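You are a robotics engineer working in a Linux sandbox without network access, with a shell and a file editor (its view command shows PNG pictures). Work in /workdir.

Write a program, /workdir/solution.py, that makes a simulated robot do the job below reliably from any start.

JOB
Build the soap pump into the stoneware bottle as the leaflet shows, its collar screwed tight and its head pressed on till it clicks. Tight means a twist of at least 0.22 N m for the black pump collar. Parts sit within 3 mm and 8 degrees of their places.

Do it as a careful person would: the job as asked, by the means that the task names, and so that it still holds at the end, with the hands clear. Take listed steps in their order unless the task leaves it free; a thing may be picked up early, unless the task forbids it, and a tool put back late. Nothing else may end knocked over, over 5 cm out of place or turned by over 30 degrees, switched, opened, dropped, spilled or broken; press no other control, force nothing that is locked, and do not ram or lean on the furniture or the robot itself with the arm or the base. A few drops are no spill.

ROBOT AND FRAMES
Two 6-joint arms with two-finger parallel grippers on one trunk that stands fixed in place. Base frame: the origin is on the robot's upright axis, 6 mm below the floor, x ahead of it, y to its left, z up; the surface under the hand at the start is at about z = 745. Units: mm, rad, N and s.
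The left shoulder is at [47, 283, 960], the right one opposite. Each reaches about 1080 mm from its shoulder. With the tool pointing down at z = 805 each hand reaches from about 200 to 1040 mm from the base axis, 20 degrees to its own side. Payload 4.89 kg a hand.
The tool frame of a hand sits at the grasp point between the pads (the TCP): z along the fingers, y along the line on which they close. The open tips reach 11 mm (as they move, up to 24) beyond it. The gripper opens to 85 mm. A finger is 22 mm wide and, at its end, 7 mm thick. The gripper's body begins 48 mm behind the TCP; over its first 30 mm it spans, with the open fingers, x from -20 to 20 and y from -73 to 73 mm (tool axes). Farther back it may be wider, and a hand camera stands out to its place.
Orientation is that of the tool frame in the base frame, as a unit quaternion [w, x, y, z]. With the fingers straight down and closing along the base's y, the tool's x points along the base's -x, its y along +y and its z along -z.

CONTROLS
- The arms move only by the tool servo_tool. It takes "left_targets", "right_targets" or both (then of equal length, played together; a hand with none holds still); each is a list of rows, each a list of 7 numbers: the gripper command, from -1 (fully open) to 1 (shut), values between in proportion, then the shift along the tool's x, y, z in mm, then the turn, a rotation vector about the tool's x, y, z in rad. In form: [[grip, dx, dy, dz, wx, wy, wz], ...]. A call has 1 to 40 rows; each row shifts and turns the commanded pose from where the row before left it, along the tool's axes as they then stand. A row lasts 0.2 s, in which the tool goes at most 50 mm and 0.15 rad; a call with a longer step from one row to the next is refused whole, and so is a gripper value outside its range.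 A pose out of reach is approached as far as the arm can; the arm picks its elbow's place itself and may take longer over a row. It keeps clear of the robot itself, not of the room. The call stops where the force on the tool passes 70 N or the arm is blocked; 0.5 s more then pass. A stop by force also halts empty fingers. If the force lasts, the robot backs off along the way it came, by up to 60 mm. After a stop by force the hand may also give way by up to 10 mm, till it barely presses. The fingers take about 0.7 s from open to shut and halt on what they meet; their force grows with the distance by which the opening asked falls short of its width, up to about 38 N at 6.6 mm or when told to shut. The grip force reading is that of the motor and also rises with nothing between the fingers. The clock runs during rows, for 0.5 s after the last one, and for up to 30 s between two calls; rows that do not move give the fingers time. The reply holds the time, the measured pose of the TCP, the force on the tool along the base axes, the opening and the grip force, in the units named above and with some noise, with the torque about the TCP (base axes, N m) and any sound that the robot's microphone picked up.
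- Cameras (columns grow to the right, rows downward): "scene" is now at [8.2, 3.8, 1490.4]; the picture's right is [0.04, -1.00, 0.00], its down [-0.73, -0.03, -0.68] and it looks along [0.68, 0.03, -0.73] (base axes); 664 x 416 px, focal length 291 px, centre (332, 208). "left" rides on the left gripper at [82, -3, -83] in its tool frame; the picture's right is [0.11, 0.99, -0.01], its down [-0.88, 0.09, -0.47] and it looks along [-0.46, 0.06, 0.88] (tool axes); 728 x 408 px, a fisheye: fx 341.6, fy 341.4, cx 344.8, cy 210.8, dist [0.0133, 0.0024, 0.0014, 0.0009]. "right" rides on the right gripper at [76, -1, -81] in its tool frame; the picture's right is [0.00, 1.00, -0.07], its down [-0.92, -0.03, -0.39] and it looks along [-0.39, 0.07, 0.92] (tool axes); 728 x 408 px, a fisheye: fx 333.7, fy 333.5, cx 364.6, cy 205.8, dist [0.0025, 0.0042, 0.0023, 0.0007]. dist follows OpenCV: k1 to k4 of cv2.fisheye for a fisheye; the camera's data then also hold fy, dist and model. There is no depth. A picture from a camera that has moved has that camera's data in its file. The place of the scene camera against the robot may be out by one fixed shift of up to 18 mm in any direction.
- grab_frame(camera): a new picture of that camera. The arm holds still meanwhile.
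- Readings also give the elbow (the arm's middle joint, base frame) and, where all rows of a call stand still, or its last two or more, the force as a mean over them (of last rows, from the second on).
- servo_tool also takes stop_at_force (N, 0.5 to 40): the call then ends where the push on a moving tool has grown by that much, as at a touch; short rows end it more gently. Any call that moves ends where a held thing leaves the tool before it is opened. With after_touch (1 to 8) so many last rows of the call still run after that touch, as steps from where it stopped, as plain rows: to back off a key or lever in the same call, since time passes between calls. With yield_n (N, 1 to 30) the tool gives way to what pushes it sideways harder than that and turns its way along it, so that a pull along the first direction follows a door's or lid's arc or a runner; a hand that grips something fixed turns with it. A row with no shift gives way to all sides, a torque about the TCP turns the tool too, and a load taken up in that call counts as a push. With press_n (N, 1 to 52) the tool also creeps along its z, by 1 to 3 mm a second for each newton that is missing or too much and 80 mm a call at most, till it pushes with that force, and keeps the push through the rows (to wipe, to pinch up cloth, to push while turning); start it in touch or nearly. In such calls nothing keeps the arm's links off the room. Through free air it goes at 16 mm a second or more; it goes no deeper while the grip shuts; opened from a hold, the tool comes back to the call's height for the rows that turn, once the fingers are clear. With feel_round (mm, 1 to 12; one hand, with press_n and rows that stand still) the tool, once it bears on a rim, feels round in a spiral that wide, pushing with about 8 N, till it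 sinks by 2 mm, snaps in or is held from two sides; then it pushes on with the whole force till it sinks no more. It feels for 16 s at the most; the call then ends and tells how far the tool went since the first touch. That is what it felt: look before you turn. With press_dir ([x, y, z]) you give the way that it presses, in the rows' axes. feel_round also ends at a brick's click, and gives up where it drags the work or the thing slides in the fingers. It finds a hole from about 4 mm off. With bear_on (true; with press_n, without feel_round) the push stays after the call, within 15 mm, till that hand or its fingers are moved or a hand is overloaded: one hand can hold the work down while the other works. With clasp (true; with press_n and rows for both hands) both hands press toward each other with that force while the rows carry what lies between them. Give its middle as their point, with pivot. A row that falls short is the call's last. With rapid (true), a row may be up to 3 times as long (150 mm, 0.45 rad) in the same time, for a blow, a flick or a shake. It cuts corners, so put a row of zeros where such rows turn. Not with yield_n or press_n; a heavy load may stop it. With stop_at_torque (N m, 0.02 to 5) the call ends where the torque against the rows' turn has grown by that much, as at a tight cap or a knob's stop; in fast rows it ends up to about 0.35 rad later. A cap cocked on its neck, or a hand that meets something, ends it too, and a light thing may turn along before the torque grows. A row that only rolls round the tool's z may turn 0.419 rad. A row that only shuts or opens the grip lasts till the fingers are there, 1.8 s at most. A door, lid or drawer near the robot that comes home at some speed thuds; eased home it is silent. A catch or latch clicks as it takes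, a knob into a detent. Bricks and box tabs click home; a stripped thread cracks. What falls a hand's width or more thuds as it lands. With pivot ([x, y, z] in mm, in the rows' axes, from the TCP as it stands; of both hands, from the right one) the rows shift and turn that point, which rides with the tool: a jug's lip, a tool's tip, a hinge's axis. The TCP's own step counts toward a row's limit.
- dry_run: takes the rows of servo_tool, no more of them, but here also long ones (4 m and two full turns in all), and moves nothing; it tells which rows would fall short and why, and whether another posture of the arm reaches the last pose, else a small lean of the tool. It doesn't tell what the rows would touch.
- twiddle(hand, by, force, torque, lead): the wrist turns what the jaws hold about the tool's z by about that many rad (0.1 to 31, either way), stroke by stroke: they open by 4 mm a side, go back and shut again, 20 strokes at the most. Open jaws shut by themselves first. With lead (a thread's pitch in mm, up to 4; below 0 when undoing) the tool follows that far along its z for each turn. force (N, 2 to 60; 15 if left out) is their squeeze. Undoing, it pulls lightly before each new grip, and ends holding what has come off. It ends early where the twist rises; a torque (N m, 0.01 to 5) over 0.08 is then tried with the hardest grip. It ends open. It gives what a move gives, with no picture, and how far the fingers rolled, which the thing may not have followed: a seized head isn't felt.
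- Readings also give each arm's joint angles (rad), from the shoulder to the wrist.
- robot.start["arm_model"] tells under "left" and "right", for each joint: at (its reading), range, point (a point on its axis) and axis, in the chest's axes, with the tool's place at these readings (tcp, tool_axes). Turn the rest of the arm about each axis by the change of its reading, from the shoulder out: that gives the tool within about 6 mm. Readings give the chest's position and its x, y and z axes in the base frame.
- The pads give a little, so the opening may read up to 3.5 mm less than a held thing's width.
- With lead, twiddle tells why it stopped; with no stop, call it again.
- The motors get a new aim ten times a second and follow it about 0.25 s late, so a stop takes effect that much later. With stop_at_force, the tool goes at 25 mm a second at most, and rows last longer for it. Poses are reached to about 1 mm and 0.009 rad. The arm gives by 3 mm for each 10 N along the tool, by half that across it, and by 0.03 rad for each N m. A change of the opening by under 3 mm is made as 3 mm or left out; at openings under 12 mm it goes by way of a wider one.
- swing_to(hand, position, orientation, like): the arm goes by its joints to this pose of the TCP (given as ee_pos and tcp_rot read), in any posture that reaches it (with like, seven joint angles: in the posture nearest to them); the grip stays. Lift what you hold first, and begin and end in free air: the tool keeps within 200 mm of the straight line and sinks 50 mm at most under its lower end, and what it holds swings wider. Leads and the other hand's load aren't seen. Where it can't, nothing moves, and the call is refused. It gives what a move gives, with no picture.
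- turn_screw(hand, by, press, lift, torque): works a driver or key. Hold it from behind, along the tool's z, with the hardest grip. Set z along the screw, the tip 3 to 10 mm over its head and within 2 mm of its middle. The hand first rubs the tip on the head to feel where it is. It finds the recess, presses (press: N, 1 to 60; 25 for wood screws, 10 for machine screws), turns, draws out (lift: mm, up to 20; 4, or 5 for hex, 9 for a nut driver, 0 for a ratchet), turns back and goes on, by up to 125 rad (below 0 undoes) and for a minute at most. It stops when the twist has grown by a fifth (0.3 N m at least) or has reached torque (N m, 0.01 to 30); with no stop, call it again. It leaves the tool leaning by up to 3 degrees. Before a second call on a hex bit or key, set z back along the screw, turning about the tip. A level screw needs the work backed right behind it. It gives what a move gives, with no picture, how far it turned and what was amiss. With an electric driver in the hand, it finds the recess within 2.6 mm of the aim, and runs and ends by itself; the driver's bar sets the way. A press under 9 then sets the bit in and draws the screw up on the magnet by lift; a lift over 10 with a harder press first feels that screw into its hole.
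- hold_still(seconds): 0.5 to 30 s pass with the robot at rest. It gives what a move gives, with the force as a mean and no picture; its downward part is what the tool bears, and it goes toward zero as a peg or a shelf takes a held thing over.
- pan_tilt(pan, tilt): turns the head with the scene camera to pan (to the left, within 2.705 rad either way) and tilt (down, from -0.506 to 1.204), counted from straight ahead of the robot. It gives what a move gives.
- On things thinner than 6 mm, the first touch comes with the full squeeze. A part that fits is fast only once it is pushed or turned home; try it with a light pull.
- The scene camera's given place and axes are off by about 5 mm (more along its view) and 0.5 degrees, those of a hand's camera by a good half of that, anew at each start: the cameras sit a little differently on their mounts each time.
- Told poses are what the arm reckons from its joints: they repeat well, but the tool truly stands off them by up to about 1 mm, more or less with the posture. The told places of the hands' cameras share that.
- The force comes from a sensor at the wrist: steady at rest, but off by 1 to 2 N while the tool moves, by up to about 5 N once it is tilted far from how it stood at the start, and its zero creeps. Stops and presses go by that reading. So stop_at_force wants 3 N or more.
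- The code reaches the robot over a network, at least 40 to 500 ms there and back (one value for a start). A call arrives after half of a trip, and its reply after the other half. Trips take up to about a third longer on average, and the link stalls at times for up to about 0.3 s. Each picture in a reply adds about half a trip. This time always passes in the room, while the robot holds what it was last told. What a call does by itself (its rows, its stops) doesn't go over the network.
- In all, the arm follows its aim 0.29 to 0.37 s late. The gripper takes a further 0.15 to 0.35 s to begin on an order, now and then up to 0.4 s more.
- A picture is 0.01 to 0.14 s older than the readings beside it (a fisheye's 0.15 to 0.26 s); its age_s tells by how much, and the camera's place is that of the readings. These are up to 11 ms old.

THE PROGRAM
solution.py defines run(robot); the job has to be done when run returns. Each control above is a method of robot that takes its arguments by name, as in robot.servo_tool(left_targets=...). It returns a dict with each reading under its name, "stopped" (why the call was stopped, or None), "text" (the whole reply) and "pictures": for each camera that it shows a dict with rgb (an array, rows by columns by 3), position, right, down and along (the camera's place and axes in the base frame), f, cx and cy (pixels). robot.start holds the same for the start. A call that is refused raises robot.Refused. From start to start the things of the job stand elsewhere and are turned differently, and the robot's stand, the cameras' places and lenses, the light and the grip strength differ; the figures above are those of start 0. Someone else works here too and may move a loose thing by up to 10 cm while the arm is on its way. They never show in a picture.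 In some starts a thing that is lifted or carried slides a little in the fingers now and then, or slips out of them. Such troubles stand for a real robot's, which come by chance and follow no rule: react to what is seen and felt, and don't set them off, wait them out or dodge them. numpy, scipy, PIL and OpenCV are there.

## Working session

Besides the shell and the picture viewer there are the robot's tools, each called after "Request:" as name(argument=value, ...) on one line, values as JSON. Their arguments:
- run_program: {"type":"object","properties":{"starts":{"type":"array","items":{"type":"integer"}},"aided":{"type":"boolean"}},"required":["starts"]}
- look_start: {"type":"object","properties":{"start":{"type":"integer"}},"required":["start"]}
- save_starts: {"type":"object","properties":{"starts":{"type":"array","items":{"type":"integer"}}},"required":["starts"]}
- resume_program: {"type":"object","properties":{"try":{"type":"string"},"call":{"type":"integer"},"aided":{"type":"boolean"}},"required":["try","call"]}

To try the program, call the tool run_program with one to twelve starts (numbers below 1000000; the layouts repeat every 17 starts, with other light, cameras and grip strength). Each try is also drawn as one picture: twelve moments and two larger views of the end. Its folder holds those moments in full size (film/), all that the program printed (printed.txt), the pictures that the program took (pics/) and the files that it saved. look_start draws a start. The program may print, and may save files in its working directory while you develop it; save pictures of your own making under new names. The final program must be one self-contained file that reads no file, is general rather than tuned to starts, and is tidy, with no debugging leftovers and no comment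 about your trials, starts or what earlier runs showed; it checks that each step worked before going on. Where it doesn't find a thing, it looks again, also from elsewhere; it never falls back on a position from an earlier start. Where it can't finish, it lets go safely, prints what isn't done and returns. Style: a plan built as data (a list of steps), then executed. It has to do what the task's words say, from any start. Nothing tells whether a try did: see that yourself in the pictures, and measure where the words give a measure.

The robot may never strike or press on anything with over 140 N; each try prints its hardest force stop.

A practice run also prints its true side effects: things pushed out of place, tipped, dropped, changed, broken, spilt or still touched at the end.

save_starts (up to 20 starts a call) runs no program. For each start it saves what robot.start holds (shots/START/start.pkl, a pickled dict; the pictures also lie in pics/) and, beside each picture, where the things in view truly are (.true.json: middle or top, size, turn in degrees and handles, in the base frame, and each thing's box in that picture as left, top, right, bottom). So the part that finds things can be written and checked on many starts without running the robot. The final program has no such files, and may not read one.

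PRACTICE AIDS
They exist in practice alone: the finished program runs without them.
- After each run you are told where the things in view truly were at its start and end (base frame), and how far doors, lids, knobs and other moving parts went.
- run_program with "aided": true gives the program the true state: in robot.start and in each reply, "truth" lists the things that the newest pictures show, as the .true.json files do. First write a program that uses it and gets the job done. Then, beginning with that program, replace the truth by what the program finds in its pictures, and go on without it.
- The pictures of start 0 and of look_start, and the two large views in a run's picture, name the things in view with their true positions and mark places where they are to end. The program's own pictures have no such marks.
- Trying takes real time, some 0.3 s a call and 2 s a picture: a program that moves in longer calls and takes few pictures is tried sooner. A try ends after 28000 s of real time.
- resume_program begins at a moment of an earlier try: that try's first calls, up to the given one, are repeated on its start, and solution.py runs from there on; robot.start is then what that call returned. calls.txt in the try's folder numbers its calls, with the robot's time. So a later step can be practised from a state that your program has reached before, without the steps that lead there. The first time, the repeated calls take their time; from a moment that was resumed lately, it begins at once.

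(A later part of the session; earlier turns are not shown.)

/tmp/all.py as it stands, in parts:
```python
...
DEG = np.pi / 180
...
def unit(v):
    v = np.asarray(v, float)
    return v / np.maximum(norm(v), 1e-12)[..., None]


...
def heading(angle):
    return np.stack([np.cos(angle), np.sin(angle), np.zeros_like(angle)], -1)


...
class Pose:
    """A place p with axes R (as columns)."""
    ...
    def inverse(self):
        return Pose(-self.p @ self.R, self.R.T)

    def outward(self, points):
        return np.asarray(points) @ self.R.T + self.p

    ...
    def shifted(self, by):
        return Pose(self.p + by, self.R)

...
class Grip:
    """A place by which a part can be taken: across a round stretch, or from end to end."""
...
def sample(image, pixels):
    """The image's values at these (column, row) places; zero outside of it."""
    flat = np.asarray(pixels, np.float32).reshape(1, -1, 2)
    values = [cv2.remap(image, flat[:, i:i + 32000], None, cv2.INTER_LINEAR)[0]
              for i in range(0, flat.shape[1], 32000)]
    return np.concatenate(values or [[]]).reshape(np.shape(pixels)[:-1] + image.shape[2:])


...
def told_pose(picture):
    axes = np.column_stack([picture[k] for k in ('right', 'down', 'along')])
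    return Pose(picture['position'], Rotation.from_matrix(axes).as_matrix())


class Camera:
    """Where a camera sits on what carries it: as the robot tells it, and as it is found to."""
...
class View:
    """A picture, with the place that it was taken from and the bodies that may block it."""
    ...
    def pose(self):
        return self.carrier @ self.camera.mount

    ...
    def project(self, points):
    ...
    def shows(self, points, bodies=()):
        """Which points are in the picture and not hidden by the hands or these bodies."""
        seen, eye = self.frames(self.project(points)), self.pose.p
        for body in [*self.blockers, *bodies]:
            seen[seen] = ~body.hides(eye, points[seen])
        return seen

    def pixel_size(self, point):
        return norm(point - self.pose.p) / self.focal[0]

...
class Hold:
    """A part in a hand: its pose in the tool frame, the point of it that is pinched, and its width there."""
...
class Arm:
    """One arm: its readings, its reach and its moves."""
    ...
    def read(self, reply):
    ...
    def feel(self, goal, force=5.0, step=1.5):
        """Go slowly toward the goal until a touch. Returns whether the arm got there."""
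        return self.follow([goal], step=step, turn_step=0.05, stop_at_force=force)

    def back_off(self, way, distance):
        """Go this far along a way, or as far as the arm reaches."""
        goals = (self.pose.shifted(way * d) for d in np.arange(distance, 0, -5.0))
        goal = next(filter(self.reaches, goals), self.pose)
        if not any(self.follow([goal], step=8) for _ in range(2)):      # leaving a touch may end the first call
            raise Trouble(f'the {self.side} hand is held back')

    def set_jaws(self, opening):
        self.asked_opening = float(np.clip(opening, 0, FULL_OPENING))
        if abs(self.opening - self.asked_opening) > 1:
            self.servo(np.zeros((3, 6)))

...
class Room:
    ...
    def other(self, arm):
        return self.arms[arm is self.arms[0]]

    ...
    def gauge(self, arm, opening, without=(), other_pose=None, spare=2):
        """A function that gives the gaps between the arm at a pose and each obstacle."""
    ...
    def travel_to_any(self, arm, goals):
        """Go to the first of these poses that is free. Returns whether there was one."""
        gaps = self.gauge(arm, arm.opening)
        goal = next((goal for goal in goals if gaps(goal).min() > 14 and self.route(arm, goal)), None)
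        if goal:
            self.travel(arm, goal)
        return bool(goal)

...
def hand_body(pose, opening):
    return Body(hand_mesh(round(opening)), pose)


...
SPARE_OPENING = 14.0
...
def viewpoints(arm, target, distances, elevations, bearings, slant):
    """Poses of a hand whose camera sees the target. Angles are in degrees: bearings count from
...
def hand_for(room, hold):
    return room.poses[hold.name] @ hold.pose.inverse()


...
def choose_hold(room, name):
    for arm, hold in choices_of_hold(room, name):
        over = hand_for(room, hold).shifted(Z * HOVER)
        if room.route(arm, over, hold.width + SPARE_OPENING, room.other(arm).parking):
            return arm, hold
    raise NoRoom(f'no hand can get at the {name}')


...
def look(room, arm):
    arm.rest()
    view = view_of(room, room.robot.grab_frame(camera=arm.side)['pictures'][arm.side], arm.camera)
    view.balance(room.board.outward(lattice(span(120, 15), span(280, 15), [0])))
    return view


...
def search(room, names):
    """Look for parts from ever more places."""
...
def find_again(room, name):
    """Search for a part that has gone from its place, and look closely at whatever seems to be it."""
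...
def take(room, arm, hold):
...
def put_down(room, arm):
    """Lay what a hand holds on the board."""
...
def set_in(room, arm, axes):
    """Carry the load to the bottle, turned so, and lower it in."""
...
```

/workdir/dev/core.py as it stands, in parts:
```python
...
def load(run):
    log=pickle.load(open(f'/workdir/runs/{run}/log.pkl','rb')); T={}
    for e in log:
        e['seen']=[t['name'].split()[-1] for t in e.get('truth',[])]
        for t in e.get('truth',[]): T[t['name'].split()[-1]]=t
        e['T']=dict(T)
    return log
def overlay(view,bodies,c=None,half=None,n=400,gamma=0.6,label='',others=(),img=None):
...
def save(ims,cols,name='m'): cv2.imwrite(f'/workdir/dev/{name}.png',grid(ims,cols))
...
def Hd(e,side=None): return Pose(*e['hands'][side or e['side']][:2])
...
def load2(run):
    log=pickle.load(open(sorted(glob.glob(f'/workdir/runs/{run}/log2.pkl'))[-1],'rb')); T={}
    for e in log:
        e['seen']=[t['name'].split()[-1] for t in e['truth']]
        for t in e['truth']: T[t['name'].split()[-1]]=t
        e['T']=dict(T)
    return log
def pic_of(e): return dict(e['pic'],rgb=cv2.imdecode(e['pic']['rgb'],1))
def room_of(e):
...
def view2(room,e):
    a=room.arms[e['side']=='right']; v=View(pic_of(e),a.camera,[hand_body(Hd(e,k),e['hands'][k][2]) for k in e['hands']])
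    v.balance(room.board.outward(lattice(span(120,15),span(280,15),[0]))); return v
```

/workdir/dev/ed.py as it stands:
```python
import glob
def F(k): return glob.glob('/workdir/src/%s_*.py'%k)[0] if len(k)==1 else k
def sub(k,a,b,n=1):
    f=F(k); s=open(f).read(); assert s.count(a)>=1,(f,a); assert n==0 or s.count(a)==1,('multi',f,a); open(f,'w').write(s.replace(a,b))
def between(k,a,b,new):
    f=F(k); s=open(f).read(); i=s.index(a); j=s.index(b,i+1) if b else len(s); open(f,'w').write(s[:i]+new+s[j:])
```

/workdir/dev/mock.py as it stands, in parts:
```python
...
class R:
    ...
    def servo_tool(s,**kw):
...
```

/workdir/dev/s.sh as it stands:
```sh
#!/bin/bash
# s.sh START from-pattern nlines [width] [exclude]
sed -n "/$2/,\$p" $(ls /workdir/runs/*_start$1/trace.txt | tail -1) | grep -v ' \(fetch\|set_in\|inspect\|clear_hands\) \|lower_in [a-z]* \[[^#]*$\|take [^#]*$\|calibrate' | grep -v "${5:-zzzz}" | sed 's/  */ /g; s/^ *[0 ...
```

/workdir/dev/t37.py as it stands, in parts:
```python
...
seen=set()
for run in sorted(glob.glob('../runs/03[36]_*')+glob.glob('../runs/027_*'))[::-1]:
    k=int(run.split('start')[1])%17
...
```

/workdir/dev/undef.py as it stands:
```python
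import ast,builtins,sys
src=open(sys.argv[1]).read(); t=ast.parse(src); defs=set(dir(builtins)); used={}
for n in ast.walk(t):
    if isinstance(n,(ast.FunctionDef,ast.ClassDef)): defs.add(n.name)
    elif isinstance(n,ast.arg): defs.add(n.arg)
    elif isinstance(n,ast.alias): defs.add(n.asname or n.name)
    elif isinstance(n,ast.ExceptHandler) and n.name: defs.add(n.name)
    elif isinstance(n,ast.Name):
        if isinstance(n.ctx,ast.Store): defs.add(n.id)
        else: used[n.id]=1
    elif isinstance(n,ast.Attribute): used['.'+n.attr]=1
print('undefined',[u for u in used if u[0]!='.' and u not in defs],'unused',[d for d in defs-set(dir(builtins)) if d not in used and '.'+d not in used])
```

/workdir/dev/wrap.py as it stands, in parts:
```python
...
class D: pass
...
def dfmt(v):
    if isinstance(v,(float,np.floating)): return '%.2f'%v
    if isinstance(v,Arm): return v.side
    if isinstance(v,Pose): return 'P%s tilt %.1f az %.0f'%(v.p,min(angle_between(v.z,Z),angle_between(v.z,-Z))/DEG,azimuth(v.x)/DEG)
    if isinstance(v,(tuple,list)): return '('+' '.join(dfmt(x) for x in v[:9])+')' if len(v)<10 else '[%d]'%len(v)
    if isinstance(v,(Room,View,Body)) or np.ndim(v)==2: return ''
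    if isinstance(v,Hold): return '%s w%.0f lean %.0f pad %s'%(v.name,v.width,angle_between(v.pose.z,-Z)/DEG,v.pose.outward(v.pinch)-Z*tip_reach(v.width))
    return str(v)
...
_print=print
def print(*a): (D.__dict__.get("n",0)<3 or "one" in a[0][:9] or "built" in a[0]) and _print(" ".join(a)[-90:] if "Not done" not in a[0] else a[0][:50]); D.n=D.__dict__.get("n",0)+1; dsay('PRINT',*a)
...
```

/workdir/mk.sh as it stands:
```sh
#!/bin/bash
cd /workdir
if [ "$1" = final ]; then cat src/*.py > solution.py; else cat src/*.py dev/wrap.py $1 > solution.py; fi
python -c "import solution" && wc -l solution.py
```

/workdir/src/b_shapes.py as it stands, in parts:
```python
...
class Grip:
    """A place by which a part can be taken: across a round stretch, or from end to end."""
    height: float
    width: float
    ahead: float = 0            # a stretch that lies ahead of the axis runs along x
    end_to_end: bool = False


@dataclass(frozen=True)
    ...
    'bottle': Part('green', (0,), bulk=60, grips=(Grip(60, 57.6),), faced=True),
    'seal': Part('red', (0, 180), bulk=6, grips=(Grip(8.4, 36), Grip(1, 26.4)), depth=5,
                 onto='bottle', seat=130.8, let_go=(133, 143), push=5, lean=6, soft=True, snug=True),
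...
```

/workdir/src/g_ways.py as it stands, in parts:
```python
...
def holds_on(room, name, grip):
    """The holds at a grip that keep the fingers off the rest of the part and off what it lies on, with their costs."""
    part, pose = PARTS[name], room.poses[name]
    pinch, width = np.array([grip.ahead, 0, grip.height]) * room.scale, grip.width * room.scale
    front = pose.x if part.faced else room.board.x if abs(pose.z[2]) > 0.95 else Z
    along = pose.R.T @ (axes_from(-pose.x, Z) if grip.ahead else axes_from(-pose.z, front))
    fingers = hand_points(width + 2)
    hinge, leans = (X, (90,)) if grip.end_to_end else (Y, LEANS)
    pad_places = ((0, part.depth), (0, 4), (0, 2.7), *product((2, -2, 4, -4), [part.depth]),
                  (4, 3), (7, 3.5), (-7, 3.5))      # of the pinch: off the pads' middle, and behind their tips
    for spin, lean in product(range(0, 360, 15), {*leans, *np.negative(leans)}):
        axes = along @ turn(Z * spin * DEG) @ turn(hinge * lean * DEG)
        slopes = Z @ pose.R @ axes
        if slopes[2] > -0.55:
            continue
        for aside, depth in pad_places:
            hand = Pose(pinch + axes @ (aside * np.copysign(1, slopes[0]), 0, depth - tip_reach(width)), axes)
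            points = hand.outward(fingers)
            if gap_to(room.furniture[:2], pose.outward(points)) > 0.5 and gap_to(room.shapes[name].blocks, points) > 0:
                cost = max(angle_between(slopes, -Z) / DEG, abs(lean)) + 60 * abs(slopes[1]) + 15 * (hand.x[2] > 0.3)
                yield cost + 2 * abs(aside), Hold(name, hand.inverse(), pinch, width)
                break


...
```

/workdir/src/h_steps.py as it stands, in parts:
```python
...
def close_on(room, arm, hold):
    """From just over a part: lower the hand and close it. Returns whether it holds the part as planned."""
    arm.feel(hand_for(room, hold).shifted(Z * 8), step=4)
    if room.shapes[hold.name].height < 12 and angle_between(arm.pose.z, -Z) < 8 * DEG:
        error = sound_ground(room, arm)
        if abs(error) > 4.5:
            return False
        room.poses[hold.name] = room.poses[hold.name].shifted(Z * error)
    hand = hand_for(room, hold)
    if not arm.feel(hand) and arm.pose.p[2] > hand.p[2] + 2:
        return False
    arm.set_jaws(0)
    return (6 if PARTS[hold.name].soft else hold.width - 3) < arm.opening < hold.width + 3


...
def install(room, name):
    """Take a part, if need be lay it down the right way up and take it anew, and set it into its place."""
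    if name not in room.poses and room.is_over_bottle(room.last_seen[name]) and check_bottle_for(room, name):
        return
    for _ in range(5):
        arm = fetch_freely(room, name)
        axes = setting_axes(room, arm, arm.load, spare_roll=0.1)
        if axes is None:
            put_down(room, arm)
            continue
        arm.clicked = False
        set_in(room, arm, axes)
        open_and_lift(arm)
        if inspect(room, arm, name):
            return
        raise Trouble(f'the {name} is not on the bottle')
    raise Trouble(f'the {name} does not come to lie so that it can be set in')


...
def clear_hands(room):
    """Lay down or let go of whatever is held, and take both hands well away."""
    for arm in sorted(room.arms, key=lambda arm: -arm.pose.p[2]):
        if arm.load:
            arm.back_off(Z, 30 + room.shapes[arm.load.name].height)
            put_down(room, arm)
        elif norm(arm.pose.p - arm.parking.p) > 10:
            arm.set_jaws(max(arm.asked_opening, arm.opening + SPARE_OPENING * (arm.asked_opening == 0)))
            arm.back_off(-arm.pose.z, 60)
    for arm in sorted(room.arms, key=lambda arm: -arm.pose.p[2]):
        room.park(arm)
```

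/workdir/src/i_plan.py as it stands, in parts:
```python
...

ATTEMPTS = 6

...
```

View /workdir/dev/m.png

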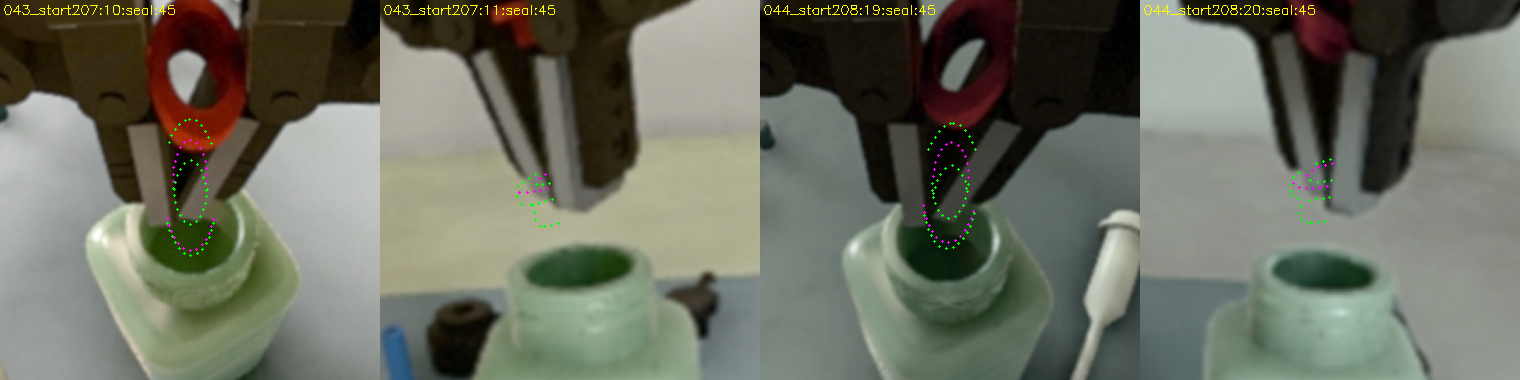

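```bash
cd /workdir && for d in runs/0[34][0-9]_*; do [ -f $d/trace.txt ] && sed -n '/install seal/,/install chamber/p' $d/trace.txt | grep "take .*#\|track_load\|left the tool\|dev drop" | sed 's/.*take \(.\)[a-z]* seal w.. lean \([0-9]*\) pad \[ *\(-\?[0-9]\).*opening \(.*\)/| \1 L\2 a\3/; s/.*inhand \[\([^]]*\)\].*/\1/; s/.*left the tool.*/SLIP/; s/.*dev drop.*/dev/' | awk '{if ($1=="|"||$1=="SLIP"||$1=="dev") printf "%s ",$0; else printf "%.0f ",$3}'; echo -n "; "; done | fold -w 200; echo; cat dev/state.py; grep -n "take\|reach\|track seal" runs/044_start217/trace.txt | head -8 | cut -c1-100
```

```text
; ; ; | r L0 a0 26 27 ; SLIP | l L20 a-0 | l L0 a0 26 27 SLIP ; | l L0 a0 27 28 SLIP ; | l L6 a-0 26 27 ; | l L0 a0 27 27 SLIP ; | r L0 a0 23 24 SLIP ; | l L6 a0 26 27 SLIP ; | r L0 a0 26 27 SLIP ; | 
l L0 a0 25 26 SLIP ; | l L20 a0 | l L0 a0 22 23 SLIP ; | l L0 a0 27 27 SLIP ; | r L0 a0 26 27 SLIP ; ; ; | l L0 a0 28 28 ; | l L0 a0 26 26 SLIP ; | r L0 a0 25 26 26 SLIP ; | r L6 a-0 26 26 ; | l L0 a0
 dev | l L0 a0 25 25 SLIP ; | r L0 a0 22 23 SLIP ; | l L20 a0 dev | r L20 a0 | r L0 a0 26 27 SLIP ; | l L0 a0 dev | l L128 a7 SLIP | l L0 a0 25 26 SLIP ; | l L6 a-0 23 24 SLIP ; | l L0 a0 24 24 SLIP ;
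 | l L0 a0 27 27 SLIP ; | l L0 a0 25 25 SLIP ; ; ; ; ; ; | l L0 a0 28 28 ; | l L0 a0 dev | l L115 a-7 SLIP | l L128 a7 SLIP | l L0 a0 27 27 SLIP ; | r L6 a0 26 27 27 ; | l L0 a0 26 26 SLIP ; | l L0 a0
 24 25 25 SLIP ; | l L6 a-0 26 27 SLIP ; | l L0 a0 26 26 SLIP ; | r L0 a0 27 26 SLIP ; | l L0 a0 dev | l L0 a0 27 27 SLIP ; | l L0 a0 27 27 SLIP ; | l L0 a-2 23 23 23 SLIP ; | l L6 a-0 28 28 SLIP ; | 
l L0 a0 27 27 SLIP ; | r L0 a0 26 26 SLIP ; | l L0 a0 25 25 25 SLIP ; | l L0 a0 27 27 SLIP ; | r L0 a0 26 26 SLIP ; | r L6 a0 30 | r L0 a0 26 26 SLIP ; | l L0 a0 25 26 SLIP ; | r L6 a0 28 29 SLIP ; | 
l L20 a0 | l L0 a0 27 27 SLIP ; | l L0 a0 18 17 | l L0 a0 26 27 SLIP ; | r L0 a0 24 SLIP | r L0 a0 26 26 SLIP ; | l L6 a-0 26 26 ; | l L0 a0 27 27 SLIP ; | l L0 a0 26 27 SLIP ; | l L6 a-0 25 25 SLIP ;
 | r L0 a0 27 28 SLIP ; | l L0 a-2 SLIP | l L128 a7 SLIP | l L128 a7 SLIP | l L0 a0 26 27 SLIP ; | l L20 a-0 | l L0 a0 27 27 SLIP ; | l L0 a0 24 24 SLIP ; | r L0 a0 28 29 SLIP ; | l L0 a0 27 27 SLIP ;
 | l L0 a0 26 26 SLIP ; 
# state.py RUN idx : code that restores the room as it was at that picture
import sys,pickle,numpy as np
e=pickle.load(open('/workdir/runs/%s/log2.pkl'%sys.argv[1],'rb'))[int(sys.argv[2])]
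def L(v): return v.round(6).tolist() if isinstance(v,np.ndarray) else {k:L(x) for k,x in v.items()} if isinstance(v,dict) else [L(x) for x in v] if isinstance(v,(list,tuple)) else float(v) if isinstance(v,np.floating) else v
print('\nST=',L({k:e[k] for k in ('cams','loads','poses','built','board','call')}))
print('''
def restore(robot):
    p=robot.start['pictures']
    for k in ('left','right'): p[k]=p.get(k) or robot.grab_frame(camera=k)['pictures'][k]
    room=Room(Spy(robot)); b=ST['board']; room.furnish(Body(board_mesh(),Pose(*b[:2]),size=b[2])); room.bottle_lost=False
    room.poses.update({n:Pose(*v) for n,v in ST['poses'].items()}); room.built+=ST['built']
    if 'ball' in room.poses and norm(room.poses['ball'].p-room.ball_stand.p)<.01: room.poses['ball']=room.ball_stand
    for a in room.arms:
        a.camera.mount=Pose(*ST['cams'][a.side][1])
        if a.side in ST['loads']:
            n,*v=ST['loads'][a.side]; g=PARTS[n].grips[0]; a.load=Hold(n,Pose(*v),Z*g.height*room.scale,g.width*room.scale); a.asked_opening=0
    return room
def run(robot):
    try: trial(restore(robot),robot)
    except Exception: _print(traceback.format_exc()[-400:])
    finally: pickle.dump(D.log,open('log2.pkl','wb')); open('trace.txt','w').write('\\n'.join(D.lines)+'\\n')
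''')
print('call',e['call'],file=sys.stderr)
47:  27   47   74     track seal #9 -> True m0.58 
48:  27   47   74     take left seal w34 lean 0 pad [-2. -0. -5.]
50:  33   59   85     take left seal w34 lean 0 pad [-2. -0. -5.] #9 -> None m0.58 opening 15.1
70:  80  155  170     track seal #20 -> True m0.57 
71:  80  155  170     take left seal w25 lean 128 pad [ 7.  -0.  -3.5]
72:  85  165  179     take left seal w25 lean 128 pad [ 7.  -0.  -3.5] #20 -> None m0.57 opening 13.
87: 122  243  246     track seal #29 -> True m0.58 
88: 122  243  246     take left seal w25 lean 128 pad [ 7.  -0.  -3.5]
```

```bash
cd /workdir && python dev/state.py 044_start217 20 > dev/x2.py && cat >> dev/x2.py <<'EOF'
def trial(room,robot):
    arm,hold=choose_hold(room,'seal'); other=room.other(arm)
    hand=hand_for(room,hold)
    g=room.gauge(other,85,other_pose=hand)
    ok=room.travel_to_any(other,(p for p in viewpoints(other,room.poses['seal'].p,(170,200,240),(35,45,55),(100,85,115,130,150,170),30) if g(p).min()>12))
    arm.feel(hand.shifted(Z*8),step=4); arm.feel(hand)
    look(room,arm); look(room,other)
    for w in (hold.width-1,hold.width-4.5,hold.width-8,hold.width-12,0):
        arm.asked_opening=w; r=arm.read(robot.servo_tool(**{arm.side+'_targets':[[1-2*w/85,0,0,0,0,0,0]]*4}))
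        _print('%.1f'%w,r[arm.side+'_width'],r[arm.side+'_finger_force'],arm.force)
        if w<hold.width-2 and w!=hold.width-12: look(room,arm); look(room,other)
    arm.back_off(Z,20); _print(arm.opening); look(room,arm); look(room,other)
EOF
./mk.sh dev/x2.py; cat > dev/w.py <<'EOF'
# w.py RUN name half cols [first last]: crops round the TCP of the lower hand
from core import *
log=load2(sys.argv[1]); ims=[]; half=float(sys.argv[2])
for i in eval(sys.argv[4]) if len(sys.argv)>4 else range(len(log)):
    e=log[i]; room=room_of(e); a=min(room.arms,key=lambda a:a.opening)
    ims.append(overlay(view2(room,e),[],a.pose.outward(Z*18),half,300,.7,str(i)))
save(ims,int(sys.argv[3]))
EOF
```

```text
2101 solution.pycall 80
```

Request:
resume_program(try="044_start217", call=80)

```text
start 217: the program ran to its end; ended at 188 s after 29 calls; force stops 0; side effects: sp seal was dropped, not set down; picture: runs/045_start217/film.png
truly, at the start (base frame, mm): red neck seal middle [537.0, 135.0, 748.0], turned -80.0 degrees; white pump chamber middle [754.0, -193.0, 760.0], turned -159.0 degrees; steel valve ball middle [619.0, 48.0, 768.0], turned -85.0 degrees; pump spring middle [740.0, -275.0, 764.0], turned -39.0 degrees; blue piston middle [741.0, 53.0, 778.0], turned 42.0 degrees; yellow lock sleeve middle [557.0, -152.0, 750.0], turned -86.0 degrees; black pump collar middle [806.0, -133.0, 765.0], turned 30.0 degrees; black pump head middle [621.0, -302.0, 762.0], turned -15.0 degrees; stoneware bottle middle [661.0, -126.0, 815.0], turned -85.0 degrees; pump parts board middle [712.0, -122.0, 773.0], turned -85.0 degrees
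truly, at the end (base frame, mm): red neck seal middle [638.0, -63.0, 774.0], turned 84.0 degrees; white pump chamber middle [754.0, -193.0, 760.0], turned -159.0 degrees; steel valve ball middle [619.0, 48.0, 768.0], turned -85.0 degrees; pump spring middle [740.0, -275.0, 764.0], turned -39.0 degrees; blue piston middle [741.0, 53.0, 778.0], turned 42.0 degrees; yellow lock sleeve middle [557.0, -152.0, 750.0], turned -86.0 degrees; black pump collar middle [806.0, -133.0, 765.0], turned 30.0 degrees; black pump head middle [621.0, -302.0, 762.0], turned -15.0 degrees; stoneware bottle middle [661.0, -126.0, 815.0], turned -85.0 degrees; pump parts board middle [712.0, -122.0, 773.0], turned -85.0 degrees; pump leaflet middle [974.0, -87.0, 875.0], turned -87.0 degrees
23.6 23.5 0.1 [-1.1 -1.8 -0.4]
20.1 18.9 0.8 [-1.4 -1.5 -0.9]
16.6 16.4 1.0 [-1.  -1.6 -1.4]
12.6 14.5 5.7 [ 0.3 -0.3  0.2]
0.0 14.5 41.5 [-0.7  0.1  1.9]
14.1
```

```bash
cd /workdir/dev && python w.py 045_start217 35 5 "[0,2,4,6,8,1,3,5,7,9]"
```

```text
(no output)
```

View /workdir/dev/m.png

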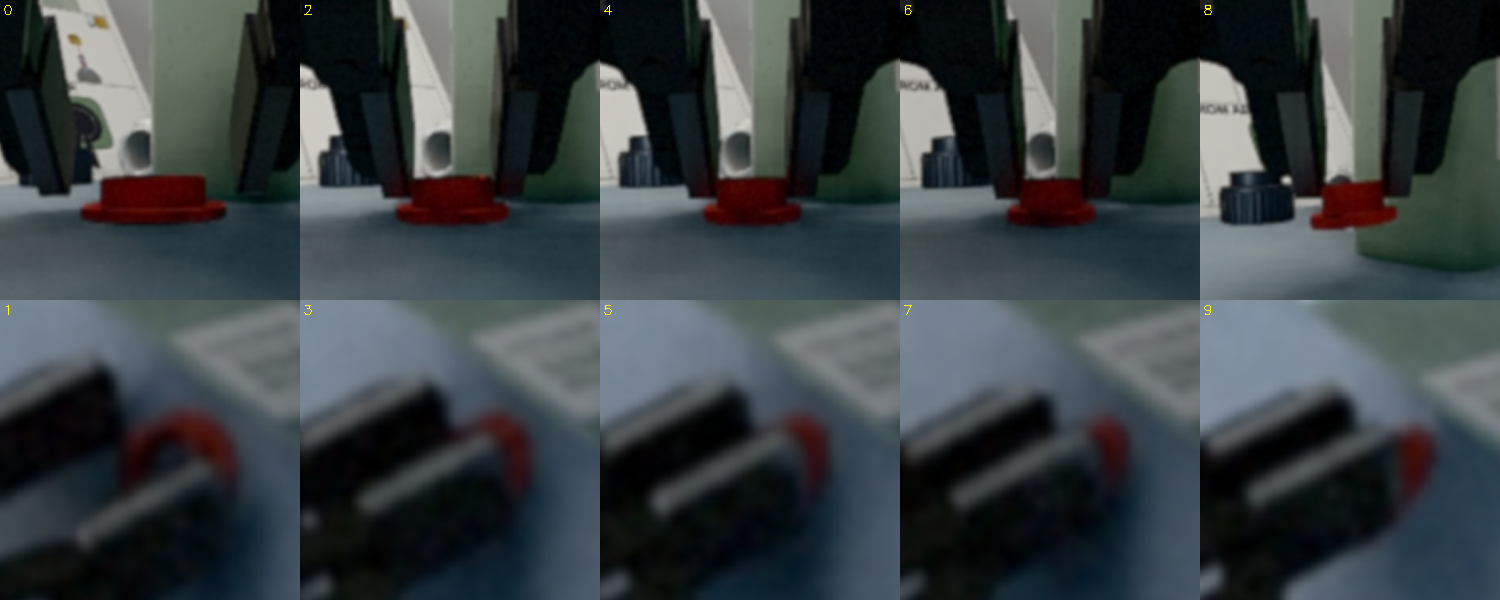

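```bash
cd /workdir && python dev/state.py 044_start217 20 > dev/x2.py && cat >> dev/x2.py <<'EOF'
_sj=Arm.set_jaws
def sj(s,o): _sj(s,o or 13.0)
Arm.set_jaws=sj
_ol=open_and_lift
def open_and_lift(arm):
    look(D.room,arm); _print('lay',dfmt(arm.pose@arm.load.pose),(arm.pose@arm.load.pose).z,arm.pose.z,arm.opening); _ol(arm); look(D.room,arm)
def trial(room,robot):
    arm,hold=choose_hold(room,'seal')
    take(room,arm,hold); look(room,arm); _print(arm.opening)
    put_down(room,arm)
    find_again(room,'seal'); _print(room.poses['seal'].p,room.poses['seal'].z)
EOF
./mk.sh dev/x2.py
```

```text
2100 solution.pycall 80
```

Request:
resume_program(try="044_start217", call=80)

```text
start 217: the program ran to its end; ended at 245 s after 46 calls; force stops 0; side effects: none; picture: runs/046_start217/film.png
truly, at the start (base frame, mm): red neck seal middle [537.0, 135.0, 748.0], turned -80.0 degrees; white pump chamber middle [754.0, -193.0, 760.0], turned -159.0 degrees; steel valve ball middle [619.0, 48.0, 768.0], turned -85.0 degrees; pump spring middle [740.0, -275.0, 764.0], turned -39.0 degrees; blue piston middle [741.0, 53.0, 778.0], turned 42.0 degrees; yellow lock sleeve middle [557.0, -152.0, 750.0], turned -86.0 degrees; black pump collar middle [806.0, -133.0, 765.0], turned 30.0 degrees; black pump head middle [621.0, -302.0, 762.0], turned -15.0 degrees; stoneware bottle middle [661.0, -126.0, 815.0], turned -85.0 degrees; pump parts board middle [712.0, -122.0, 773.0], turned -85.0 degrees
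truly, at the end (base frame, mm): red neck seal middle [602.0, 119.0, 755.0], turned 150.0 degrees; white pump chamber middle [754.0, -193.0, 760.0], turned -159.0 degrees; steel valve ball middle [619.0, 48.0, 768.0], turned -85.0 degrees; pump spring middle [740.0, -275.0, 764.0], turned -39.0 degrees; blue piston middle [741.0, 53.0, 778.0], turned 42.0 degrees; yellow lock sleeve middle [557.0, -152.0, 750.0], turned -86.0 degrees; black pump collar middle [806.0, -133.0, 765.0], turned 30.0 degrees; black pump head middle [621.0, -302.0, 762.0], turned -15.0 degrees; stoneware bottle middle [661.0, -126.0, 815.0], turned -85.0 degrees
14.1
lay P[598.  107.1 767.5] tilt 71.9 az 59 [-0.5 -0.8  0.3] [-0.4 -0.7 -0.6] 13.7
[601.4 119.2 750.6] [0. 0. 1.]
```

```bash
cd /workdir && python - <<'EOF'
import sys; sys.path.insert(0,'dev')
from ed import *
sub('b','''    end_to_end: bool = False
''','''    end_to_end: bool = False
    shut_to: float = 0          # the jaws close no further, where the full force would squeeze the part out
''')
sub('b',"Grip(1, 26.4))","Grip(1, 26.4, shut_to=14))")
sub('d','''    width: float

''','''    width: float
    shut_to: float = 0

''')
sub('g',"Hold(name, hand.inverse(), pinch, width)","Hold(name, hand.inverse(), pinch, width, grip.shut_to * room.scale)")
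sub('h','''    arm.set_jaws(0)
    return (6 if''','''    arm.set_jaws(hold.shut_to)
    return (6 if''')
sub('h','''            arm.set_jaws(max(arm.asked_opening, arm.opening + SPARE_OPENING * (arm.asked_opening == 0)))
''','''            if arm.asked_opening < max(1, arm.opening - 2):
                arm.set_jaws(arm.opening + SPARE_OPENING)
''')
EOF
cat > dev/holds.py <<'EOF'
import glob,re,collections
C=collections.defaultdict(lambda:[0,0,0])
for f in glob.glob('/workdir/runs/0[3-9]*/trace.txt'):
    key=None
    for l in open(f):
        m=re.search(r'take \w+ (\w+) w(\d+) lean (\d+) pad \[([^\]]*)\]( #)?',l)
        if m:
            p=[float(x) for x in m[4].split()]; lean=int(m[3])
            key=(m[1],round(int(m[2])/4)*4,'up' if lean<25 else 'lean',abs(round(p[0])),round(-p[2]))
            if m[5]: C[key][0]+=1
        elif 'dev drop' in l and key: C[key][0]-=1; key=None
        elif 'did not get hold' in l and key: C[key][2]+=1; key=None
        elif ('has slipped' in l or 'does not sit' in l) and key: C[key][1]+=1; key=None
print('; '.join('%s %d/%d%s'%(' '.join(map(str,k)),v[1],v[0],' nohold%d'%v[2] if v[2] else '') for k,v in sorted(C.items())))
EOF
python dev/holds.py
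```

```text
ball 8 up 0 3 0/28 nohold1; ball 12 up 0 3 1/27; chamber 8 lean 0 5 0/4; chamber 8 lean 4 3 0/4; chamber 20 lean 0 5 0/5; chamber 32 lean 0 3 1/8; chamber 32 lean 0 5 3/53; collar 40 lean 0 7 0/2; collar 40 up 0 7 1/27; collar 44 up 0 7 2/27 nohold1; head 8 lean 0 3 0/0 nohold1; head 8 lean 4 3 0/1; head 16 lean 4 3 2/12; head 28 lean 0 3 1/3; head 28 lean 0 6 0/2; head 28 up 0 4 1/18; head 28 up 0 6 1/18; head 28 up 7 4 1/9; head 32 up 0 6 1/5; head 32 up 7 4 0/2; piston 8 lean 7 4 0/8; piston 8 up 0 9 1/40; piston 12 lean 0 4 0/1; piston 12 lean 0 9 0/0; piston 12 lean 7 4 1/5; piston 12 up 0 9 3/14; piston 16 lean 0 4 0/1; piston 16 up 0 3 0/1; piston 56 lean 0 4 0/2; seal 24 lean 7 4 5/6; seal 32 up 0 4 0/2; seal 32 up 0 5 1/31 nohold10; seal 32 up 2 5 1/2; seal 36 up 0 4 0/3; seal 36 up 0 5 1/29; sleeve 16 lean 0 5 0/1; sleeve 20 lean 0 5 0/1; sleeve 20 lean 4 3 0/2; sleeve 20 lean 4 5 1/3; sleeve 20 up 0 5 3/54; spring 16 lean 0 3 1/3; spring 16 lean 0 5 0/2; spring 16 lean 4 3 1/4; spring 16 lean 7 4 0/1; spring 16 up 0 5 4/54; spring 28 lean 0 4 0/1
```

```bash
cd /workdir && dev/s.sh 214 "install sleeve" 40 120 "try_at\|track_b\|find_ag\|SOUND\|install\|track sl"; grep -h -B3 "ball has slipped" runs/0[34]*/trace.txt | cut -c1-140 | grep -v SOUND | tail -20
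```

```text
take right sleeve w20 lean 0 pad [0.0 0.0 -5.] #77 -> None m0.67 opening 19.9
STOP 9 (right hand): the held thing left the tool [('right', array([748.6, -168.5, 820.2]))]
!! the sleeve has slipped out of the fingers
spot sleeve #81 -> P[685.0 -184.7 750.5] tilt 90.0 az 106 m0.45 
spot sleeve ([692.4 -182.5 740.6]) #85 -> P[684.9 -184.4 750.5] tilt 90.0 az 105 m0.44 
take right sleeve w20 lean 42 pad [-4.0 -0.0 -5.] #86 -> None m0.72 opening 19.5
put_down right
STOP 22 (right hand): the held thing left the tool [('right', array([705.4, -179.9, 807.7]))]
!! the sleeve has slipped out of the fingers
spot sleeve #90 -> P[728.7 -127.5 749.2] tilt 0.0 az 2 m0.61 
spot sleeve ([728.7 -127.5 749.2]) #94 -> P[728.9 -127.3 749.2] tilt 0.0 az 5 m0.52 
take right sleeve w20 lean 0 pad [0.0 0.0 -5.] #95 -> None m0.66 opening 19.9
STOP 4 (right hand): the held thing left the tool [('right', array([729.5, -128.0 , 820.7]))]
!! the sleeve has slipped out of the fingers
spot sleeve #99 -> P[744.5 -122.8 759.1] tilt 90.0 az 105 m0.57 
spot sleeve ([751.9 -120.8 749.2]) #103 -> P[745.2 -122.9 759.1] tilt 90.0 az 105 m0.49 
take right sleeve w20 lean 70 pad [0.0 0.0 -5.] #104 -> None m0.80 opening 19.5
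put_down right
STOP 19 (right hand): force 
spot sleeve #108 -> P[761.9 -123.9 749.2] tilt 0.0 az -12 m0.58 
spot sleeve ([761.9 -123.9 749.2]) #112 -> P[762.2 -123.9 749.2] tilt 0.0 az -1 m0.50 
take right sleeve w20 lean 0 pad [0.0 0.0 -5.] #113 -> None m0.69 opening 19.9
track_load right #115 -> 0.52 m0.52 inhand [0.4 -0.0 30.1] rel [-1.0 0.7] h 205.9 tilt 1.2 
track_load right #117 -> 0.53 m0.53 inhand [0.6 0.2 29.9] rel [0.1 0.7] h 194.2 tilt 0.5 
lower_in right [0.0 0.0 -0.] #117 -> True m0.53 rel [-0.7 -0.2] h 156.0 tilt 0.1 [0.3 -0.1 2.3]
spot_on_bottle sleeve #119 -> P[780.4 6.7 898.6] tilt 0.0 az -166 m0.59 rel [-0.5 0.2] h 155.1 tilt 0.0 
track head #120 -> True m0.66 
take left head w29 lean 12 pad [-0.0 0.0 -6.] #120 -> None m0.66 opening 28.5
track_load left #122 -> 0.67 m0.67 inhand [3.8 0.2 35.5] rel [-0.2 0.7] h 206.6 tilt 1.5 yaw -5.4 
track_load left #124 -> 0.63 m0.63 inhand [4.0 -0.0 35.6] rel [-0.6 0.9] h 194.2 tilt 0.9 yaw -0.6 
lower_in left [0.0 0.0 0.] #124 -> True m0.63 rel [0.1 -0.2] h 179.0 tilt 0.5 yaw -0.0 [-0.5 0.3 10.7]
spot_on_bottle head #126 -> P[780.1 6.5 921.2] tilt 0.0 az -165 m0.66 rel [0.1 0.2] h 178.8 tilt 0.0 yaw 0.0 
press_home head 0 (22 32 42 52 52)
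STOP 10 (left hand): force 
spot_on_bottle head #128 -> P[779.2 10.3 920.7] tilt 0.0 az -165 m0.63 rel [-0.1 2.7] h 176.0 tilt 0.0 yaw 1.3 
turn_nozzle 
PRINT The pump is built.
 793 1739 1247   set_in left
 794 1743 1265     STOP 16 (left hand): the held thing left the tool [('left', array([611.7,  75. , 820.9]))]
 794 1743 1265 PRINT let the ball into the chamber: the ball has slipped out of the fingers
```

```bash
cd /workdir && python - <<'EOF'
import sys; sys.path.insert(0,'dev')
from ed import *
sub('h','''        arm.clicked = False
        set_in(''','''        set_in(''')
sub('i','ATTEMPTS = 6','ATTEMPTS = 8')
EOF
cd dev; cat > t47.py <<'EOF'
from core import *
import json
L={}
for f in glob.glob('../shots/*/pics/*.true.json'):
    j=json.load(open(f)); j=j if isinstance(j,list) else [v for v in j.values() if isinstance(v,list)][0]
    for t in j:
        if isinstance(t,dict) and 'leaflet' in t.get('name',''): L[int(f.split('/')[2])%17]=t
for d in glob.glob('../runs/03[36]_*'):
    k=int(d.split('start')[1])%17
    if k not in L:
        T=load2(os.path.basename(d))[-1]['T']
        if 'leaflet' in T: L[k]=T['leaflet']
print(sorted(L),L[0]); ims=[]
for k in range(17):
    s=[s for s in range(200,223) if s%17==k][0]; log=load2('04[34]_start%d'%s); t=L[k]
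    a=heading((t['yaw']+90)*DEG); up=Z*np.cos(18*DEG)+a*np.sin(18*DEG); right=np.cross(a,Z); c=np.array(t['centre'])-a*15
    u,v=np.meshgrid(np.linspace(-195,195,390),np.linspace(140,-140,280)); P=c+u[...,None]*right+v[...,None]*up
    best=None
    room=room_of(log[9])
    for e in log:
        if e['side']=='scene': 
            pic=pic_of(e); vw=View(pic,Camera(Pose(),pic),[hand_body(Hd(e,q),85) for q in e['hands']])
        else:
            pose=told_pose(e['pic'])
            if unit(c-pose.p)@pose.z<.6: continue
            vw=view2(room,e)
        sc=(vw.shows(P[::20,::20].reshape(-1,3)).mean()**2)*vw.shows(P[180::20,290::20].reshape(-1,3)).mean()/vw.pixel_size(c)*abs(unit(c-vw.pose.p)@np.cross(up,right))**.5
        if best is None or sc>best[0]: best=sc,vw
    im=sample(best[1].rgb,best[1].project(P)); im=(255*(im/np.percentile(im,97,axis=(0,1))).clip(0,1))[...,::-1].astype(np.uint8).copy()
    cv2.putText(im,str(k),(3,14),0,.5,(0,0,255)); ims.append(im)
save(ims,5)
EOF
python t47.py
```

```text
[0, 1, 2, 3, 4, 5, 6, 7, 8, 9, 10, 11, 12, 13, 14, 15, 16] {'name': 'pump leaflet', 'centre': [979.0, -76.0, 878.0], 'size': [420.0, 193.0, 265.0], 'yaw': -81.0, 'tilt': 0, 'foot_top_z': [745.0, 1011.0], 'box': [138, 294, 390, 500]}
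```

View /workdir/dev/m.png

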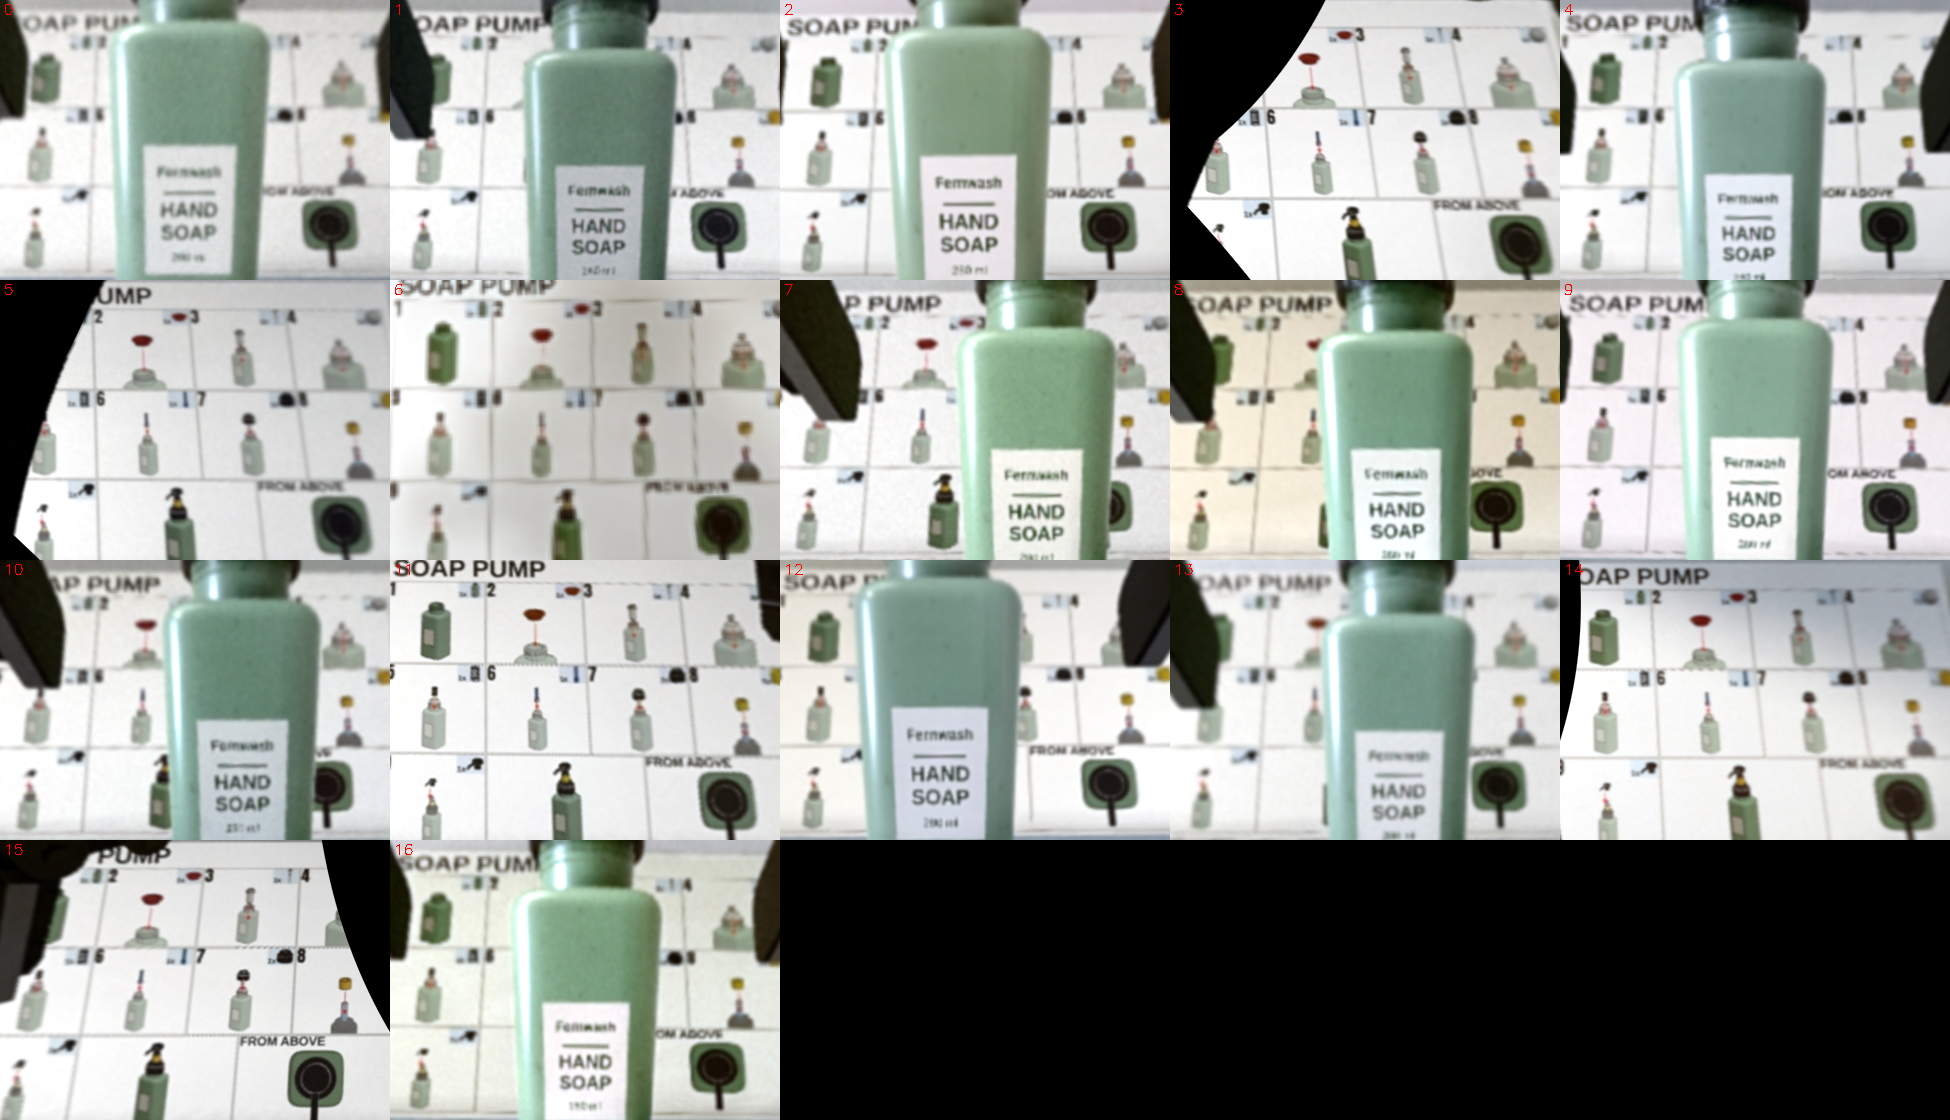

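```bash
cd /workdir && grep -n "ATTEMPTS =\|shut_to\|arm.clicked = False" src/*.py && ls runs | tail -3 && cat src/*.py > /tmp/all.py; python dev/undef.py /tmp/all.py; ./mk.sh; awk 'length>120 {print FILENAME": "FNR": "length}' src/*.py; timeout 500 python dev/mock.py 0.08 7 2>&1 | tail -8
```

```text
src/b_shapes.py:140:    shut_to: float = 0          # the jaws close no further, where the full force would squeeze the part out
src/b_shapes.py:174:    'seal': Part('red', (0, 180), bulk=6, grips=(Grip(8.4, 36), Grip(1, 26.4, shut_to=14)), depth=5,
src/d_arm.py:22:    shut_to: float = 0
src/g_ways.py:38:                yield cost + 2 * abs(aside), Hold(name, hand.inverse(), pinch, width, grip.shut_to * room.scale)
src/h_steps.py:199:    arm.set_jaws(hold.shut_to)
src/h_steps.py:369:    arm.clicked = False
src/i_plan.py:3:ATTEMPTS = 8
044_start222
045_start217
046_start217
undefined [] unused ['_', '__init__', '__matmul__']
2072 solution.py
set the red seal into the neck: the bottle is not where it was
screw the collar tight: the fingers touched something over the collar
The pump is built.
calls 637 pics 133 t 0 real 84 cpu 84
```

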